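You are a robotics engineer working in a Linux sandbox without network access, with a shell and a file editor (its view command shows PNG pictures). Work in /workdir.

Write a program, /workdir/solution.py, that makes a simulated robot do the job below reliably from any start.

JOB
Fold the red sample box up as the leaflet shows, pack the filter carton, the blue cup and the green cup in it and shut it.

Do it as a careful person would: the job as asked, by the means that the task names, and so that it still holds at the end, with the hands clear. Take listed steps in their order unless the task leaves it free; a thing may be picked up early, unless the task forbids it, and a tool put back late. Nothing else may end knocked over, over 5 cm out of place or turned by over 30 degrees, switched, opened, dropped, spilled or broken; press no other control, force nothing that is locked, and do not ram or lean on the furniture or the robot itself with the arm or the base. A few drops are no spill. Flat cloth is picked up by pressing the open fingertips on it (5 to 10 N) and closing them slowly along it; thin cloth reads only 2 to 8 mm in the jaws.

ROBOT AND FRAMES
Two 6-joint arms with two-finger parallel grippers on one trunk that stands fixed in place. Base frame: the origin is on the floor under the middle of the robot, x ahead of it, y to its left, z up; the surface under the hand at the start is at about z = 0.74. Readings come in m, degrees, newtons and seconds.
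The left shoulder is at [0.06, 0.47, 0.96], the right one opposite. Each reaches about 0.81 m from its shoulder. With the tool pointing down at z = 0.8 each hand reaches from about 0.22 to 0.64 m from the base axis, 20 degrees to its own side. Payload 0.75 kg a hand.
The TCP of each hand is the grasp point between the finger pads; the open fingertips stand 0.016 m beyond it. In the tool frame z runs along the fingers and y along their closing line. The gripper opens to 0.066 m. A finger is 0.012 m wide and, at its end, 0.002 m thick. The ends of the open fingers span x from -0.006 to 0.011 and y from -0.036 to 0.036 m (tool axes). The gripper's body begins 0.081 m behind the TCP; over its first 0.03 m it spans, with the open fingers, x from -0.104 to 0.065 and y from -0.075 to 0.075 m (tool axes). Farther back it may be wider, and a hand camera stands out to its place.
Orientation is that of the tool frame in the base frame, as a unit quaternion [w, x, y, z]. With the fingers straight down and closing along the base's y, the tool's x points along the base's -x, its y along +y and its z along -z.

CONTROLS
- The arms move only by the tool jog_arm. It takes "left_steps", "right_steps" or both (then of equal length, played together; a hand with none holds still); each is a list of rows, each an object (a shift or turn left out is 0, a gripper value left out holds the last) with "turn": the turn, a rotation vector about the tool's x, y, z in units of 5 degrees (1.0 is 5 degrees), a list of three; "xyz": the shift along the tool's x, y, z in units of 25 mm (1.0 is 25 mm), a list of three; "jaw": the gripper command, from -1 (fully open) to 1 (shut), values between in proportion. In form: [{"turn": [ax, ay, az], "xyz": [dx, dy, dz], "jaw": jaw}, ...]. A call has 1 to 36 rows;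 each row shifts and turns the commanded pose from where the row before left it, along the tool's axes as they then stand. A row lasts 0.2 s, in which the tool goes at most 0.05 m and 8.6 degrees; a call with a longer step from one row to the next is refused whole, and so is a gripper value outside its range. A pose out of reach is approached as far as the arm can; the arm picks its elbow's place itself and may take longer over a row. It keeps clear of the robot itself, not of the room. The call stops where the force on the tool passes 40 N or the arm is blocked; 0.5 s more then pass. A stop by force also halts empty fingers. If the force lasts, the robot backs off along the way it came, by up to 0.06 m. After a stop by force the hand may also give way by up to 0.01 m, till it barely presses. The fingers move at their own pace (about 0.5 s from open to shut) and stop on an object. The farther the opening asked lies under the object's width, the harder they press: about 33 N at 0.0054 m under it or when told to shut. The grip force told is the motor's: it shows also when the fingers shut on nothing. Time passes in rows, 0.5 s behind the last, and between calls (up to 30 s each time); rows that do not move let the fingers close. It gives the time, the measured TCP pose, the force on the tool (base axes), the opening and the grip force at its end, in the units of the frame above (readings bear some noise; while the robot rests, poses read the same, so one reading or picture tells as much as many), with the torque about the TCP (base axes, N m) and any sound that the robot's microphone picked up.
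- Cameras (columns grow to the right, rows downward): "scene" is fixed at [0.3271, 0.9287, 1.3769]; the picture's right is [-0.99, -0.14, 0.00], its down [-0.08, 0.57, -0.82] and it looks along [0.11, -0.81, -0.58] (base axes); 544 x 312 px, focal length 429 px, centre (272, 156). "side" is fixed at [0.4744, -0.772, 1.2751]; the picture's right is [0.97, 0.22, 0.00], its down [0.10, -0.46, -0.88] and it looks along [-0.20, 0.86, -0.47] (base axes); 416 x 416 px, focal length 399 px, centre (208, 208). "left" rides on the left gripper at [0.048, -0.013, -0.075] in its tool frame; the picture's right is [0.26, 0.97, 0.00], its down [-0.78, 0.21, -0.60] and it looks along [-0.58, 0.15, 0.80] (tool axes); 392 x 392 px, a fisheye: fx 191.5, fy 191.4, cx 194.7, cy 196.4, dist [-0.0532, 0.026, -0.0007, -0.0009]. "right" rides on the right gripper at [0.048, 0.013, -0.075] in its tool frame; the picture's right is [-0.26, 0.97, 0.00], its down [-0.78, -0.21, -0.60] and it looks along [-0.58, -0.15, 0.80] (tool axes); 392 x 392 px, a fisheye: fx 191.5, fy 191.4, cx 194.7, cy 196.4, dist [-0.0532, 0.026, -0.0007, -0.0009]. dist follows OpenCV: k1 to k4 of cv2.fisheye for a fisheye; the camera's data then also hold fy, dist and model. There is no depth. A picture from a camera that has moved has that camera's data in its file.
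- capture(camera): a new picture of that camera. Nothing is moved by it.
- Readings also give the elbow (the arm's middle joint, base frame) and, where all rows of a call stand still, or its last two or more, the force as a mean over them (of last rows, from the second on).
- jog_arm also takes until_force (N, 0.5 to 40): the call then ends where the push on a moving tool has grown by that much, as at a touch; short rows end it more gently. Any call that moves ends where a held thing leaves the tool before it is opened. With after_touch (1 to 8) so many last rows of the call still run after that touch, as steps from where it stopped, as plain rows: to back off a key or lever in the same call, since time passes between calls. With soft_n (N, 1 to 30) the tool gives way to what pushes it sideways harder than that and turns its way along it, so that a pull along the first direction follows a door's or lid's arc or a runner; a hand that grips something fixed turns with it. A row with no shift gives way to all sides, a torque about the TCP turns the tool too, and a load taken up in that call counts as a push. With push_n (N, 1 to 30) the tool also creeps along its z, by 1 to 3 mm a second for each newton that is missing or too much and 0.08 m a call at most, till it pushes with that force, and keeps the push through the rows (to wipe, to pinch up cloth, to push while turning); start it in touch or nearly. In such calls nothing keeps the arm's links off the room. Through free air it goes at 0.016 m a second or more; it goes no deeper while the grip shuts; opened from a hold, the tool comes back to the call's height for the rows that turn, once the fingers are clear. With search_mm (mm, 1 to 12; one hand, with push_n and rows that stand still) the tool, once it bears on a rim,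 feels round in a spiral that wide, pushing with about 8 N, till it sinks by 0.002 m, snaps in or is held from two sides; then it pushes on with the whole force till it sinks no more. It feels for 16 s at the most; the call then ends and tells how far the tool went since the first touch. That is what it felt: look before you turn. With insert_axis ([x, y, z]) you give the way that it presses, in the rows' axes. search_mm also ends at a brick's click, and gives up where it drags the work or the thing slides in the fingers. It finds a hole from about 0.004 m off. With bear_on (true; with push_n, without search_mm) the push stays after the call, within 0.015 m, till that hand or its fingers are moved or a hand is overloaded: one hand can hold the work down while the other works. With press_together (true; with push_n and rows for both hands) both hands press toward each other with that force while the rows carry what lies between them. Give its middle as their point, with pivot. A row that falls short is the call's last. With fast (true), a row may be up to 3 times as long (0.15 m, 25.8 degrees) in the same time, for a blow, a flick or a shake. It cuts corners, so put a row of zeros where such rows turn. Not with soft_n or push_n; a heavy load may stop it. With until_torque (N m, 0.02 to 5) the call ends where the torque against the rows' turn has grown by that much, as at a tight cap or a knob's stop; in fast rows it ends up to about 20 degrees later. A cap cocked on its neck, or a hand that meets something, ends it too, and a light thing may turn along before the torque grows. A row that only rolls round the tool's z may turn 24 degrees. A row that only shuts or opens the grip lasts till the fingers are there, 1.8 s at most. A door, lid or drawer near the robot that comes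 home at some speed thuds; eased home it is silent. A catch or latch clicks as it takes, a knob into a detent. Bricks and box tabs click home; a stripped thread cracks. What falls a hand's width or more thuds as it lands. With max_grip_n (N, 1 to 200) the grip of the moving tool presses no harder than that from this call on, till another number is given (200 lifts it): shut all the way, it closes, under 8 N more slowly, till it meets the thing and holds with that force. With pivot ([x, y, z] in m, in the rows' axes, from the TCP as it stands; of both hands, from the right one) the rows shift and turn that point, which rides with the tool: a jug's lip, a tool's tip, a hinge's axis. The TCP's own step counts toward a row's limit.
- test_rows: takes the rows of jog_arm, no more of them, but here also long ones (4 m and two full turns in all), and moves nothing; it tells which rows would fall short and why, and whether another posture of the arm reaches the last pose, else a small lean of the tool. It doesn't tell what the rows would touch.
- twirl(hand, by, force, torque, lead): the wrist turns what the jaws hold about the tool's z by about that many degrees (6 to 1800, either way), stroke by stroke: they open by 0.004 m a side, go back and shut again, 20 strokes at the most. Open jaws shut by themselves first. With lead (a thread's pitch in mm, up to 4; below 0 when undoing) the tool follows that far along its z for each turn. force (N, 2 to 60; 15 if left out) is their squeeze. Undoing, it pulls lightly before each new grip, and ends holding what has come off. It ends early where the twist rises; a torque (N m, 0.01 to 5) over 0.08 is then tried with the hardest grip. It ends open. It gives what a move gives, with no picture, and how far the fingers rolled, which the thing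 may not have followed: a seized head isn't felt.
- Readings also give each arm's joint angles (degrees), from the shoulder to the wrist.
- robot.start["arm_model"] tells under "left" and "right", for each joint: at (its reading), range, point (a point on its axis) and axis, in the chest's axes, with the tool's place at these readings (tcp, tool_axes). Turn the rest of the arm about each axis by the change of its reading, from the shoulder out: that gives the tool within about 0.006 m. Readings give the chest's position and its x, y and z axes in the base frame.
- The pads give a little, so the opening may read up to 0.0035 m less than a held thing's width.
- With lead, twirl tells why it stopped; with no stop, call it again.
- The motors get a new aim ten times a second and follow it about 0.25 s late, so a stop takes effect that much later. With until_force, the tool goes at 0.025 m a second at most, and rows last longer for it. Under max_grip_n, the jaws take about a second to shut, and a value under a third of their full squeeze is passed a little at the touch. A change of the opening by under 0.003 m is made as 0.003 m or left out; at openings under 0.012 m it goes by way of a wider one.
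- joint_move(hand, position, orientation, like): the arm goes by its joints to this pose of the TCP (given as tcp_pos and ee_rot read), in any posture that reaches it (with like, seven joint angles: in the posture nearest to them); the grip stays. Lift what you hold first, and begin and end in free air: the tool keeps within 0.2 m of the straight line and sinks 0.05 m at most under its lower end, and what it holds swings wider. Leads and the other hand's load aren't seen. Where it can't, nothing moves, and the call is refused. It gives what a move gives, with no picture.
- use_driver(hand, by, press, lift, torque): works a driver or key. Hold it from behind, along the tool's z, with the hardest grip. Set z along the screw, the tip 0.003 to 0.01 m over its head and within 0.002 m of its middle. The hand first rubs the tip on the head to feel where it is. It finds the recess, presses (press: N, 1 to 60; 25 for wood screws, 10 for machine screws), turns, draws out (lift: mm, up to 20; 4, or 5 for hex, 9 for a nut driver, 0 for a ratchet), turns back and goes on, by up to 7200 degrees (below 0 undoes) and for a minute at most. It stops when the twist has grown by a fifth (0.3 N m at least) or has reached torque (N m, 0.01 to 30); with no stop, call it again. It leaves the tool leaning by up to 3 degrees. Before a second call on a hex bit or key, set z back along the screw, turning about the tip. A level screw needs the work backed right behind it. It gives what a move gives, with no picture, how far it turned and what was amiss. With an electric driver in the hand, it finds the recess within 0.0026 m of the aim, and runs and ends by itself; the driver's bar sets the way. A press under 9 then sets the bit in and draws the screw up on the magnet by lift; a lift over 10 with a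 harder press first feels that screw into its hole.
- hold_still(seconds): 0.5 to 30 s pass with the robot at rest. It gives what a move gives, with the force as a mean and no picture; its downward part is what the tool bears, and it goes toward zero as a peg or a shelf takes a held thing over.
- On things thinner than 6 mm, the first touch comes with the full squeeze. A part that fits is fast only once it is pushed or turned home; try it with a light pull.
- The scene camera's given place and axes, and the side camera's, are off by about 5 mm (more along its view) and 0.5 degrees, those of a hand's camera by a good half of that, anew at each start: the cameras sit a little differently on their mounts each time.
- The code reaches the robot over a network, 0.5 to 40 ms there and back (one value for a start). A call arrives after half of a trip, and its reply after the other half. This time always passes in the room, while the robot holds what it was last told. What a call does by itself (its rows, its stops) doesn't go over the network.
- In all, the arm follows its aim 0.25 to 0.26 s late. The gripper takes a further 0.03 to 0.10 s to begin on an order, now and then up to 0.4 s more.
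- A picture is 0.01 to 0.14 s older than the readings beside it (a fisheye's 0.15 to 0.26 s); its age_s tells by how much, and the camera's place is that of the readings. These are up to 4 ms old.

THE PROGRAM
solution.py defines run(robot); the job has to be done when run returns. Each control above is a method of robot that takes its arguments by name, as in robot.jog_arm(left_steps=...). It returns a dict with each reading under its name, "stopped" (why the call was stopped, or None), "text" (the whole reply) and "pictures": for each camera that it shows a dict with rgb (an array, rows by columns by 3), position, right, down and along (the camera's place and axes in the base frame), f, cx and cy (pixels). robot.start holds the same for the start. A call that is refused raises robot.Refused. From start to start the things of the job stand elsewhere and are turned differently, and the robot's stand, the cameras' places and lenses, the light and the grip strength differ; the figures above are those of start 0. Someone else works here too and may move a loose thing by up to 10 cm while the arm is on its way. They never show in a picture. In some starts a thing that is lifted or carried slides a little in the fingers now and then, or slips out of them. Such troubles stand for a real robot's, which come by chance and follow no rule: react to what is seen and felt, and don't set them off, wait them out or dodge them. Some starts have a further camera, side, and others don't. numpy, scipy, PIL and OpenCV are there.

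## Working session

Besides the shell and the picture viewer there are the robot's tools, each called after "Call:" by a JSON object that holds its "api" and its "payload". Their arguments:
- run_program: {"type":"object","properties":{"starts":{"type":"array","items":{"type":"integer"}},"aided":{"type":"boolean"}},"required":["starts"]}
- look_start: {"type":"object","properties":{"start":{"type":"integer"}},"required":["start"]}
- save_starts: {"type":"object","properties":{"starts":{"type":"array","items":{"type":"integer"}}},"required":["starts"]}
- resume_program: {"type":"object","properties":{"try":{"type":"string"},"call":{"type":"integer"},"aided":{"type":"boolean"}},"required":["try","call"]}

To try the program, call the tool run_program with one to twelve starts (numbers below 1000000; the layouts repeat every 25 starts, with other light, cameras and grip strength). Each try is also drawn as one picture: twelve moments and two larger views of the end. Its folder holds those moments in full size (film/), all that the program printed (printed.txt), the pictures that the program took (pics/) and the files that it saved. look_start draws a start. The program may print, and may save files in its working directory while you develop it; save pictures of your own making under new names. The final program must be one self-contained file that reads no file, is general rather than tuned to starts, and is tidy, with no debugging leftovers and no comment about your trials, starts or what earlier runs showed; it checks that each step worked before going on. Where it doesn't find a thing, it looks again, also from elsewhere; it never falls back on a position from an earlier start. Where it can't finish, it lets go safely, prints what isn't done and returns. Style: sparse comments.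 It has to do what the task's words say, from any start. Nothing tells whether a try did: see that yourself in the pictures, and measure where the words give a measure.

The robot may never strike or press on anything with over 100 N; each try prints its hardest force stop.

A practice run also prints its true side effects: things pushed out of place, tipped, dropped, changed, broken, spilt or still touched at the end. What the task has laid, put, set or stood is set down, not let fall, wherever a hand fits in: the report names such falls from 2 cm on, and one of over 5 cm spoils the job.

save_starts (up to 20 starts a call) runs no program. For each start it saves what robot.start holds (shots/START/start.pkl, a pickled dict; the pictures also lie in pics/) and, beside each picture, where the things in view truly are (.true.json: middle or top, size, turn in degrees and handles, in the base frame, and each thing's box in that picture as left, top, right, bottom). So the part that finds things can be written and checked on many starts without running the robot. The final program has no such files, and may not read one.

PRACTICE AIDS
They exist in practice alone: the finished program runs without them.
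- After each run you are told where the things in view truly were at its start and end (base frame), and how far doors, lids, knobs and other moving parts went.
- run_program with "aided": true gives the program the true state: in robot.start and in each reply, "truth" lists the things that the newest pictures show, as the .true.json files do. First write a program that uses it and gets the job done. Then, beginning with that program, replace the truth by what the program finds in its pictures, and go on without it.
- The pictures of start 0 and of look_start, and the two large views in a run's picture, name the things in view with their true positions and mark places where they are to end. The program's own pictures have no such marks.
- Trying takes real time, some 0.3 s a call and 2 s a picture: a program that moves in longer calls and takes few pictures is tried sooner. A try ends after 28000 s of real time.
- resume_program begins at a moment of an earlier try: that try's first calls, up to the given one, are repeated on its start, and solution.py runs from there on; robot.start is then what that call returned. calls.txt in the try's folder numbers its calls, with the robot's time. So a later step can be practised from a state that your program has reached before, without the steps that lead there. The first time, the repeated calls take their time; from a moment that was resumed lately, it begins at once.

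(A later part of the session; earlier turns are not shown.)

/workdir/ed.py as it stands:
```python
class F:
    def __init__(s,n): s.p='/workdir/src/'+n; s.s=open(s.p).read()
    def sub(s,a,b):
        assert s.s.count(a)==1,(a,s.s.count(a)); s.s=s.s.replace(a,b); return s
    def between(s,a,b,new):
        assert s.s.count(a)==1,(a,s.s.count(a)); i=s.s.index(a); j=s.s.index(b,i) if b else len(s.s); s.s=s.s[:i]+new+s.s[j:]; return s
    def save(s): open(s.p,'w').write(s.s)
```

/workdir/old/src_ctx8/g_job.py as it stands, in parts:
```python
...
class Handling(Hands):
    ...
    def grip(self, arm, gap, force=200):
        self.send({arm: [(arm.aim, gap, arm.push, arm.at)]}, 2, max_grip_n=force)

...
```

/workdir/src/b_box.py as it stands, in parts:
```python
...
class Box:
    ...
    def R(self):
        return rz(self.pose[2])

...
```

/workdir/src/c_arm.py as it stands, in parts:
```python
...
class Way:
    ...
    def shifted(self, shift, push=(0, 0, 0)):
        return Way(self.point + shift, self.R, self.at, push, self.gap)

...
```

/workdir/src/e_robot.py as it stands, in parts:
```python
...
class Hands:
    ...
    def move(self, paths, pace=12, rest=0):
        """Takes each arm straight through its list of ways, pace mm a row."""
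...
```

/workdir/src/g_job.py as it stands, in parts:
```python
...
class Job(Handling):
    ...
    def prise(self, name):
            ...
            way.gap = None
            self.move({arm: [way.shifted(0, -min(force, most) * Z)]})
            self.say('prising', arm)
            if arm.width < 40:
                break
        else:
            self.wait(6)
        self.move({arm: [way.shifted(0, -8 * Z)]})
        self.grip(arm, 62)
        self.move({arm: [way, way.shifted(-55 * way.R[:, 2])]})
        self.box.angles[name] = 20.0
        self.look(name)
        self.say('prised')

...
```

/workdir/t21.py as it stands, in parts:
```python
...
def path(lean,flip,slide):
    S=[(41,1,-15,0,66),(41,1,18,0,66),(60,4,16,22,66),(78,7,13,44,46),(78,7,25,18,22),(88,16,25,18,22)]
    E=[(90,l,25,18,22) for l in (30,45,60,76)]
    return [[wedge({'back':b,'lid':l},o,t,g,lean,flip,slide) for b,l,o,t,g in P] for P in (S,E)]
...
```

Call:
{"api": "run_program", "payload": {"starts": [38,7,33,5], "aided": true}}

```text
start 38: the program ran to its end; ended at 492 s after 303 calls; force stops 1, the hardest at 40 N; side effects: none; picture: runs/090_start38/film.png
truly, at the start (base frame, m): red sample box middle [0.293, -0.046, 0.741], turned -93.0 degrees; filter carton middle [0.366, 0.231, 0.755], turned -150.0 degrees; red sample box inside top [0.295, -0.046, 0.743], turned -93.0 degrees; blue cup middle [0.408, -0.249, 0.756], turned -79.0 degrees; green cup middle [0.336, -0.307, 0.754], turned 94.0 degrees; red sample box right back ear middle [0.375, -0.167, 0.741], turned to 0.0 degrees (shut 90.0, open 0.0); red sample box left side middle [0.3, 0.07, 0.741], turned to 0.0 degrees (shut 90.0, open 0.0); red sample box right lid wing middle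 [0.462, -0.161, 0.741], turned to 0.0 degrees (shut 90.0, open 0.0); red sample box left front ear middle [0.21, 0.075, 0.741], turned to -0.0 degrees (shut 90.0, open 0.0); red sample box left back ear middle [0.388, 0.065, 0.741], turned to 0.0 degrees (shut 90.0, open 0.0); red sample box front wall middle [0.204, -0.041, 0.741], turned to -0.0 degrees (shut 90.0, open 0.0); red sample box right side middle [0.286, -0.162, 0.741], turned to 0.0 degrees (shut 90.0, open 0.0); red sample box back wall middle [0.382, -0.051, 0.741], turned to -0.0 degrees (shut 90.0, open 0.0); red sample box wall top middle [0.177, -0.039, 0.741], turned to -0.0 degrees (shut 90.0, open 0.0); red sample box inner wall middle [0.149, -0.037, 0.741], turned to -0.0 degrees (shut 90.0, open 0.0); red sample box left lid wing middle [0.474, 0.049, 0.741], turned to 0.0 degrees (shut 90.0, open 0.0)
truly, at the end (base frame, m): red sample box middle [0.331, -0.119, 0.741], turned -91.0 degrees; filter carton middle [0.343, 0.3, 0.755], turned -180.0 degrees; red sample box inside top [0.333, -0.119, 0.743], turned -91.0 degrees; blue cup middle [0.411, -0.507, 0.756], turned -111.0 degrees; green cup middle [0.324, -0.49, 0.754], turned 61.0 degrees; red sample box left side middle [0.332, -0.024, 0.766], turned to 83.2 degrees (shut 90.0, open 0.0); red sample box right side middle [0.33, -0.212, 0.766], turned to 85.7 degrees (shut 90.0, open 0.0); red sample box right back ear middle [0.418, -0.218, 0.766], turned to -9.2 degrees (shut 90.0, open 0.0); red sample box left front ear middle [0.242, -0.023, 0.766], turned to -0.5 degrees (shut 90.0, open 0.0); red sample box left back ear middle [0.42, -0.025, 0.766], turned to -0.5 degrees (shut 90.0, open 0.0); red sample box front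 wall middle [0.242, -0.118, 0.742], turned to 0.1 degrees (shut 90.0, open 0.0); red sample box back wall middle [0.42, -0.12, 0.741], turned to 0.0 degrees (shut 90.0, open 0.0); red sample box right front ear middle [0.24, -0.216, 0.766], turned to -9.2 degrees (shut 90.0, open 0.0); red sample box wall top middle [0.214, -0.117, 0.742], turned to -0.1 degrees (shut 90.0, open 0.0); red sample box inner wall middle [0.187, -0.117, 0.742], turned to -0.1 degrees (shut 90.0, open 0.0); red sample box lid middle [0.503, -0.121, 0.742], turned to 0.0 degrees (shut 90.0, open 0.0)
truly, parts that move: red sample box right back ear turns from 90 (shut) to 0 (open) degrees: 0 at the start, -22.7 to 0.2 on the way, -9.2 at the end; red sample box left side turns from 90 (shut) to 0 (open) degrees: 0 at the start, 0 to 140.8 on the way, 83.2 at the end; red sample box right lid wing turns from 90 (shut) to 0 (open) degrees: 0 at the start, 0 to 0.2 on the way, 0.2 at the end; red sample box left front ear turns from 90 (shut) to 0 (open) degrees: -0 at the start, -13.1 to 0.3 on the way, -0.5 at the end; red sample box left back ear turns from 90 (shut) to 0 (open) degrees: 0 at the start, -13 to 0.3 on the way, -0.5 at the end; red sample box front wall turns from 90 (shut) to 0 (open) degrees: -0 at the start, -0 to 0.6 on the way, 0.1 at the end; red sample box right side turns from 90 (shut) to 0 (open) degrees: 0 at the start, 0 to 144.3 on the way, 85.7 at the end; red sample box back wall turns from 90 (shut) to 0 (open) degrees: -0 at the start, -0 to 0.3 on the way, 0 at the end

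start 7: the program ran to its end; ended at 444 s after 311 calls; force stops 0; side effects: none; picture: runs/090_start7/film.png
truly, at the start (base frame, m): red sample box middle [0.358, -0.106, 0.741], turned -98.0 degrees; filter carton middle [0.352, 0.176, 0.755], turned -148.0 degrees; red sample box inside top [0.359, -0.106, 0.743], turned -98.0 degrees; blue cup middle [0.311, -0.347, 0.756], turned -165.0 degrees; green cup middle [0.459, -0.377, 0.754], turned 50.0 degrees; red sample box left side middle [0.375, 0.009, 0.741], turned to 0.0 degrees (shut 90.0, open 0.0); red sample box left front ear middle [0.286, 0.022, 0.741], turned to -0.0 degrees (shut 90.0, open 0.0); red sample box left back ear middle [0.462, -0.004, 0.741], turned to 0.0 degrees (shut 90.0, open 0.0); red sample box front wall middle [0.27, -0.093, 0.741], turned to -0.0 degrees (shut 90.0, open 0.0); red sample box wall top middle [0.242, -0.089, 0.741], turned to -0.0 degrees (shut 90.0, open 0.0); red sample box back wall middle [0.445, -0.119, 0.741], turned to -0.0 degrees (shut 90.0, open 0.0); red sample box inner wall middle [0.215, -0.085, 0.741], turned to -0.0 degrees (shut 90.0, open 0.0); red sample box left lid wing middle [0.546, -0.028, 0.741], turned to 0.0 degrees (shut 90.0, open 0.0); red sample box lid middle [0.528, -0.132, 0.741], turned to -0.0 degrees (shut 90.0, open 0.0); red sample box right side middle [0.34, -0.221, 0.741], turned to 0.0 degrees (shut 90.0, open 0.0); red sample box right front ear middle [0.251, -0.208, 0.741], turned to -0.0 degrees (shut 90.0, open 0.0)
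truly, at the end (base frame, m): red sample box middle [0.337, -0.13, 0.741], turned -92.0 degrees; filter carton middle [0.343, 0.297, 0.755], turned 180.0 degrees; red sample box inside top [0.339, -0.13, 0.743], turned -92.0 degrees; blue cup middle [0.41, -0.513, 0.756], turned 168.0 degrees; green cup middle [0.318, -0.494, 0.754], turned 33.0 degrees; red sample box left side middle [0.341, -0.035, 0.766], turned to 83.0 degrees (shut 90.0, open 0.0); red sample box right side middle [0.333, -0.224, 0.766], turned to 84.5 degrees (shut 90.0, open 0.0); red sample box left front ear middle [0.251, -0.031, 0.766], turned to -0.6 degrees (shut 90.0, open 0.0); red sample box right back ear middle [0.421, -0.23, 0.766], turned to -4.7 degrees (shut 90.0, open 0.0); red sample box left back ear middle [0.429, -0.039, 0.766], turned to -0.6 degrees (shut 90.0, open 0.0); red sample box front wall middle [0.249, -0.126, 0.742], turned to 0.1 degrees (shut 90.0, open 0.0); red sample box right front ear middle [0.243, -0.222, 0.766], turned to -4.8 degrees (shut 90.0, open 0.0); red sample box back wall middle [0.426, -0.134, 0.742], turned to 0.0 degrees (shut 90.0, open 0.0); red sample box wall top middle [0.221, -0.125, 0.742], turned to -0.1 degrees (shut 90.0, open 0.0); red sample box inner wall middle [0.193, -0.124, 0.742], turned to -0.1 degrees (shut 90.0, open 0.0); red sample box lid middle [0.509, -0.137, 0.742], turned to -0.0 degrees (shut 90.0, open 0.0)
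truly, parts that move: red sample box left side turns from 90 (shut) to 0 (open) degrees: 0 at the start, -0.1 to 140.4 on the way, 83 at the end; red sample box left front ear turns from 90 (shut) to 0 (open) degrees: -0 at the start, -12.2 to 0.3 on the way, -0.6 at the end; red sample box left back ear turns from 90 (shut) to 0 (open) degrees: 0 at the start, -12.2 to 0.4 on the way, -0.6 at the end; red sample box front wall turns from 90 (shut) to 0 (open) degrees: -0 at the start, -0 to 0.5 on the way, 0.1 at the end; red sample box wall top turns from 90 (shut) to 0 (open) degrees: -0 at the start, -0.1 to -0 on the way, -0.1 at the end; red sample box back wall turns from 90 (shut) to 0 (open) degrees: -0 at the start, -0 to 0.2 on the way, 0 at the end; red sample box inner wall turns from 90 (shut) to 0 (open) degrees: -0 at the start, -0.1 to -0 on the way, -0.1 at the end; red sample box left lid wing turns from 90 (shut) to 0 (open) degrees: 0 at the start, 0 to 0.1 on the way, 0 at the end

start 33: the program ran to its end; ended at 472 s after 330 calls; force stops 0; side effects: none; picture: runs/090_start33/film.png
truly, at the start (base frame, m): red sample box middle [0.328, -0.089, 0.741], turned -95.0 degrees; filter carton middle [0.333, 0.151, 0.755], turned -65.0 degrees; red sample box inside top [0.329, -0.089, 0.743], turned -95.0 degrees; blue cup middle [0.324, -0.28, 0.756], turned 107.0 degrees; green cup middle [0.378, -0.363, 0.754], turned -174.0 degrees; red sample box left side middle [0.337, 0.027, 0.741], turned to 0.0 degrees (shut 90.0, open 0.0); red sample box left back ear middle [0.425, 0.02, 0.741], turned to 0.0 degrees (shut 90.0, open 0.0); red sample box left front ear middle [0.247, 0.034, 0.741], turned to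 -0.0 degrees (shut 90.0, open 0.0); red sample box back wall middle [0.416, -0.096, 0.741], turned to -0.0 degrees (shut 90.0, open 0.0); red sample box front wall middle [0.239, -0.082, 0.741], turned to -0.0 degrees (shut 90.0, open 0.0); red sample box left lid wing middle [0.511, 0.002, 0.741], turned to 0.0 degrees (shut 90.0, open 0.0); red sample box wall top middle [0.211, -0.079, 0.741], turned to -0.0 degrees (shut 90.0, open 0.0); red sample box lid middle [0.5, -0.102, 0.741], turned to -0.0 degrees (shut 90.0, open 0.0); red sample box inner wall middle [0.184, -0.077, 0.741], turned to -0.0 degrees (shut 90.0, open 0.0); red sample box right side middle [0.319, -0.204, 0.741], turned to 0.0 degrees (shut 90.0, open 0.0); red sample box right back ear middle [0.407, -0.211, 0.741], turned to 0.0 degrees (shut 90.0, open 0.0)
truly, at the end (base frame, m): red sample box middle [0.333, -0.141, 0.742], turned -92.0 degrees; filter carton middle [0.337, 0.301, 0.755], turned 0.0 degrees; red sample box inside top [0.335, -0.141, 0.743], turned -92.0 degrees; blue cup middle [0.411, -0.509, 0.756], turned 73.0 degrees; green cup middle [0.32, -0.489, 0.754], turned 169.0 degrees; red sample box left side middle [0.336, -0.046, 0.766], turned to 83.6 degrees (shut 90.0, open 0.0); red sample box right side middle [0.331, -0.235, 0.766], turned to 84.1 degrees (shut 90.0, open 0.0); red sample box right back ear middle [0.419, -0.237, 0.766], turned to -0.4 degrees (shut 90.0, open 0.0); red sample box left front ear middle [0.246, -0.044, 0.766], turned to -0.6 degrees (shut 90.0, open 0.0); red sample box front wall middle [0.245, -0.138, 0.742], turned to 0.1 degrees (shut 90.0, open 0.0); red sample box left back ear middle [0.424, -0.049, 0.766], turned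 to -0.5 degrees (shut 90.0, open 0.0); red sample box back wall middle [0.422, -0.143, 0.742], turned to 0.0 degrees (shut 90.0, open 0.0); red sample box right front ear middle [0.241, -0.232, 0.766], turned to -0.4 degrees (shut 90.0, open 0.0); red sample box wall top middle [0.217, -0.137, 0.742], turned to -0.1 degrees (shut 90.0, open 0.0); red sample box inner wall middle [0.189, -0.137, 0.742], turned to -0.1 degrees (shut 90.0, open 0.0); red sample box lid middle [0.506, -0.145, 0.742], turned to -0.0 degrees (shut 90.0, open 0.0)
truly, parts that move: red sample box left side turns from 90 (shut) to 0 (open) degrees: 0 at the start, 0 to 141.4 on the way, 83.6 at the end; red sample box left back ear turns from 90 (shut) to 0 (open) degrees: 0 at the start, -14.1 to 0.2 on the way, -0.5 at the end; red sample box left front ear turns from 90 (shut) to 0 (open) degrees: -0 at the start, -14.2 to 0.4 on the way, -0.6 at the end; red sample box back wall turns from 90 (shut) to 0 (open) degrees: -0 at the start, -0 to 0.2 on the way, 0 at the end; red sample box front wall turns from 90 (shut) to 0 (open) degrees: -0 at the start, -0 to 0.5 on the way, 0.1 at the end; red sample box left lid wing turns from 90 (shut) to 0 (open) degrees: 0 at the start, 0 to 0.7 on the way, 0.6 at the end; red sample box wall top turns from 90 (shut) to 0 (open) degrees: -0 at the start, -0.1 to -0 on the way, -0.1 at the end; red sample box lid turns from 90 (shut) to 0 (open) degrees: -0 at the start, -0.1 to 0.1 on the way, -0 at the end

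start 5: the program ran to its end; ended at 430 s after 274 calls; force stops 0; side effects: none; picture: runs/090_start5/film.png
truly, at the start (base frame, m): red sample box middle [0.314, -0.082, 0.741], turned -93.0 degrees; filter carton middle [0.392, 0.245, 0.755], turned -46.0 degrees; red sample box inside top [0.316, -0.082, 0.743], turned -93.0 degrees; blue cup middle [0.278, -0.294, 0.756], turned 40.0 degrees; green cup middle [0.506, -0.28, 0.754], turned 159.0 degrees; red sample box right back ear middle [0.396, -0.202, 0.741], turned to 0.0 degrees (shut 90.0, open 0.0); red sample box left side middle [0.32, 0.034, 0.741], turned to 0.0 degrees (shut 90.0, open 0.0); red sample box left front ear middle [0.231, 0.039, 0.741], turned to -0.0 degrees (shut 90.0, open 0.0); red sample box right lid wing middle [0.484, -0.196, 0.741], turned to 0.0 degrees (shut 90.0, open 0.0); red sample box left back ear middle [0.408, 0.029, 0.741], turned to 0.0 degrees (shut 90.0, open 0.0); red sample box right side middle [0.308, -0.198, 0.741], turned to 0.0 degrees (shut 90.0, open 0.0); red sample box front wall middle [0.226, -0.077, 0.741], turned to -0.0 degrees (shut 90.0, open 0.0); red sample box wall top middle [0.198, -0.076, 0.741], turned to -0.0 degrees (shut 90.0, open 0.0); red sample box inner wall middle [0.17, -0.074, 0.741], turned to -0.0 degrees (shut 90.0, open 0.0); red sample box back wall middle [0.403, -0.086, 0.741], turned to -0.0 degrees (shut 90.0, open 0.0); red sample box left lid wing middle [0.495, 0.014, 0.741], turned to 0.0 degrees (shut 90.0, open 0.0)
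truly, at the end (base frame, m): red sample box middle [0.328, -0.127, 0.741], turned -92.0 degrees; filter carton middle [0.342, 0.296, 0.755], turned 0.0 degrees; red sample box inside top [0.33, -0.127, 0.743], turned -92.0 degrees; blue cup middle [0.315, -0.493, 0.756], turned 1.0 degrees; green cup middle [0.406, -0.513, 0.754], turned 140.0 degrees; red sample box left side middle [0.331, -0.033, 0.766], turned to 83.9 degrees (shut 90.0, open 0.0); red sample box right side middle [0.324, -0.221, 0.766], turned to 84.6 degrees (shut 90.0, open 0.0); red sample box right back ear middle [0.412, -0.227, 0.766], turned to -5.6 degrees (shut 90.0, open 0.0); red sample box left front ear middle [0.242, -0.028, 0.766], turned to -2.8 degrees (shut 90.0, open 0.0); red sample box left back ear middle [0.42, -0.035, 0.766], turned to -2.7 degrees (shut 90.0, open 0.0); red sample box front wall middle [0.239, -0.124, 0.742], turned to 0.1 degrees (shut 90.0, open 0.0); red sample box back wall middle [0.417, -0.13, 0.741], turned to -0.0 degrees (shut 90.0, open 0.0); red sample box right front ear middle [0.235, -0.22, 0.766], turned to -5.6 degrees (shut 90.0, open 0.0); red sample box wall top middle [0.211, -0.123, 0.742], turned to -0.1 degrees (shut 90.0, open 0.0); red sample box inner wall middle [0.184, -0.122, 0.742], turned to -0.0 degrees (shut 90.0, open 0.0); red sample box lid middle [0.5, -0.133, 0.741], turned to 0.0 degrees (shut 90.0, open 0.0)
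truly, parts that move: red sample box right back ear turns from 90 (shut) to 0 (open) degrees: 0 at the start, -17.9 to 0.2 on the way, -5.6 at the end; red sample box left side turns from 90 (shut) to 0 (open) degrees: 0 at the start, 0 to 141.9 on the way, 83.9 at the end; red sample box left front ear turns from 90 (shut) to 0 (open) degrees: -0 at the start, -15.9 to 0.3 on the way, -2.8 at the end; red sample box right lid wing turns from 90 (shut) to 0 (open) degrees: 0 at the start, 0 to 0 on the way, 0 at the end; red sample box left back ear turns from 90 (shut) to 0 (open) degrees: 0 at the start, -15.9 to 0.3 on the way, -2.7 at the end; red sample box right side turns from 90 (shut) to 0 (open) degrees: 0 at the start, 0 to 142.5 on the way, 84.6 at the end; red sample box front wall turns from 90 (shut) to 0 (open) degrees: -0 at the start, -0 to 0.4 on the way, 0.1 at the end; red sample box wall top turns from 90 (shut) to 0 (open) degrees: -0 at the start, -0.1 to -0 on the way, -0.1 at the end
```

```bash
cd /workdir; ./P 090
```

```text
art33 S4 23 24 23 11w50(2) 10w46 10w46(4) 11w46(7) 12w46(11) 8w46(16) 5w46(25) => sL=5(7)
art33 S4 25 24 24 10w45(9) 10w45(9) 8w45(11) 9w45(14) 8w45(18) 8w45(23) 5w45(32) => sL=11(16)
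art33 S4 22 25 24 13w45(17) 12w43(18) 12w43(21) 11w43(23) 10w43(27) 9w43(32) 6w40(43) 6w35(60) => sL=29(30)
art33 S5 22 26 25 19w48(1) 21w48(2) 20w48(4) 20w48(7) 18w48(11) 16w46(16) 14w46(25) => sR=6(9)
art33 S5 25 28 25 23w46(10) 21w46(11) 22w46(13) 21w46(16) 19w46(20) 18w46(25) 16w45(35) 13w44(50) => sR=21(26)
art38 S4 25 26 26 13w50(1) 11w44(3) 11w44(5) 12w44(8) 10w44(12) 11w44(17) 10w44(26) => sL=8(10)
art38 S4 20 24 25 12w46(12) 12w45 12w45(15) 11w45(18) 11w45(22) 9w45(27) 8w45(36) 7w42(52) => sL=24(28)
art38 S5 28 25 24 20w51 20w51(2) 20w51(4) 20w51(7) 20w46(11) 18w46(16) 16w46(25) STOP stopped in row 1 (right hand): the  TROUBLE stopped in row 1 (right hand): t
art38 S5 33 28 26 23w50(10) 24w50(11) 23w50(13) 22w50(16) 21w46(21) 21w46(25) 18w45(35) 15w44(50) => sR=28(26)
art5 S4 22 25 24 11w45(2) 11w45 10w45(4) 9w45(8) 9w45(12) 8w45(16) 7w42(25) => sL=6(9)
art5 S4 21 22 22 9w49(10) 9w46(12) 11w45(14) 8w45(17) 9w45(21) 8w45(26) 6w45(35) 6w40(52) => sL=25(28)
art5 S5 21 27 24 22w49(1) 23w49(2) 24w49(4) 22w49(7) 20w47(12) 18w46(16) 14w46(25) => sR=7(9)
art5 S5 26 27 23 22w49(10) 21w49(11) 21w49(14) 20w47(17) 19w46(20) 20w46(25) 17w45(35) 15w44(50) => sR=23(26)
art7 S4 25 26 27 11w45(2) 12w42(3) 12w42(5) 11w42(8) 10w42(12) 10w42(16) 10w42(25) => sL=7(10)
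art7 S4 21 24 24 13w46(11) 11w46(12) 12w46(14) 10w45(17) 10w45(21) 10w45(26) 4w45(35) 8w38(52) => sL=21(25)
art7 S5 23 26 25 20w50(1) 21w50(2) 20w50(4) 20w50(7) 21w50(11) 19w46(16) 15w46(25) => sR=8(9)
art7 S5 28 27 25 21w49(10) 23w49(11) 21w48(13) 22w48(16) 20w48(20) 18w46(25) 19w45(35) 15w44(50) => sR=27(26)
```

```bash
cd /workdir; W=200 ./S 090_start38 5 | head -22; grep -n -B6 -A3 -i "40 N\|stopped" runs/090_start38/calls.txt | cut -c1-220 | head -40
```

```text
STEP 5 fold the right side
choice right [0,-1] 29
[318] look prise d=0 err [-1,-0.4,-0.1]
[324] first r err [0,0.1,1.5] F [-7,-7,28] w 55.6 
[325] pressed r err [0,0.1,1.5] F [-8,-8,25] w 55.6 
[331] spanned r err [0.3,0.9,1.5] F [-6,-6,24] w 51.9 
[332] prising r err [0.4,0.8,1.5] F [-7,-6,20] w 51.9 
[332] prising r err [0.3,1,1.6] F [-5,-5,20] w 51.7 sR=2
[333] prising r err [0.3,1,1.5] F [-5,-5,20] w 51.7 sR=4
[334] prising r err [0.3,0.7,1.2] F [-7,-5,20] w 51.7 sR=7
[335] prising r err [0.2,-1,0.8] F [-4,-4,20] w 46.4 sR=11
[336] prising r err [0.3,-1.1,0.2] F [-6,-6,18] w 46.3 sR=16
[337] prising r err [0.3,-1.4,-0.3] F [-4,-6,16] w 46.1 sR=25
STOP stopped in row 1 (right hand): the force on the tool passed its limit at 40 N (the readings are from after the stop); the commanded pose is now the me
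TROUBLE stopped in row 1 (right hand): the force on the tool passed its limit at 40 N (the readings are from after the stop); the commanded pose is now the measured one
[348] backed l err [0.8,-0.2,8.1] F [2,-1,-6] w 65.8 sR=9 box [1,3,0]
[350] parked l err [1.7,-1.1,3.8] F [0,-2,0] w 65.8  box [1,3,0]
[353] backed r err [-0.3,4.5,3.9] F [-0,-1,-8] w 64.9  box [3,7,0]
[358] parked r err [-3,-0.4,2.1] F [-6,-1,-2] w 64.9  box [3,7,0]
[360] look inspect d=9 err [0.1,0.9,0.8] sR=6(9)
[388] look inspect d=1 err [-0.9,-0,0.6] sR=9(9)
choice right [0,-1] 29
```

```bash
cd /workdir; awk '{print}' runs/090_start38/calls.txt | awk '$0 ~ /3[34][0-9]\.[0-9]/' | cut -c1-260 | head -30
```

```text
212 330.9 s jog_arm
213 331.6 s jog_arm
214 332.3 s jog_arm
215 333.0 s jog_arm
216 333.8 s jog_arm
217 335.2 s jog_arm
218 335.9 s jog_arm
219 336.9 s jog_arm
220 343.4 s hold_still
221 344.3 s jog_arm
222 345.1 s jog_arm
223 346.2 s jog_arm
224 348.3 s jog_arm
225 349.4 s jog_arm
```

```bash
cd /workdir; cat > /tmp/e.py <<'EOF'
import sys; sys.path.insert(0,'/workdir')
from ed import F
f = F('g_job.py')
f.sub("""        self.grip(arm, 62)
        self.move({arm: [way, way.shifted(-55 * way.R[:, 2])]})
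""", """        self.grip(arm, arm.width + 6, 17)
        self.move({arm: [way.shifted(4 * Z)]})
        self.grip(arm, 62)
        self.move({arm: [way.shifted(-55 * way.R[:, 2])]})
""")
f.save()
EOF
python3 /tmp/e.py; ./go 21
```

```text
(no output)
```

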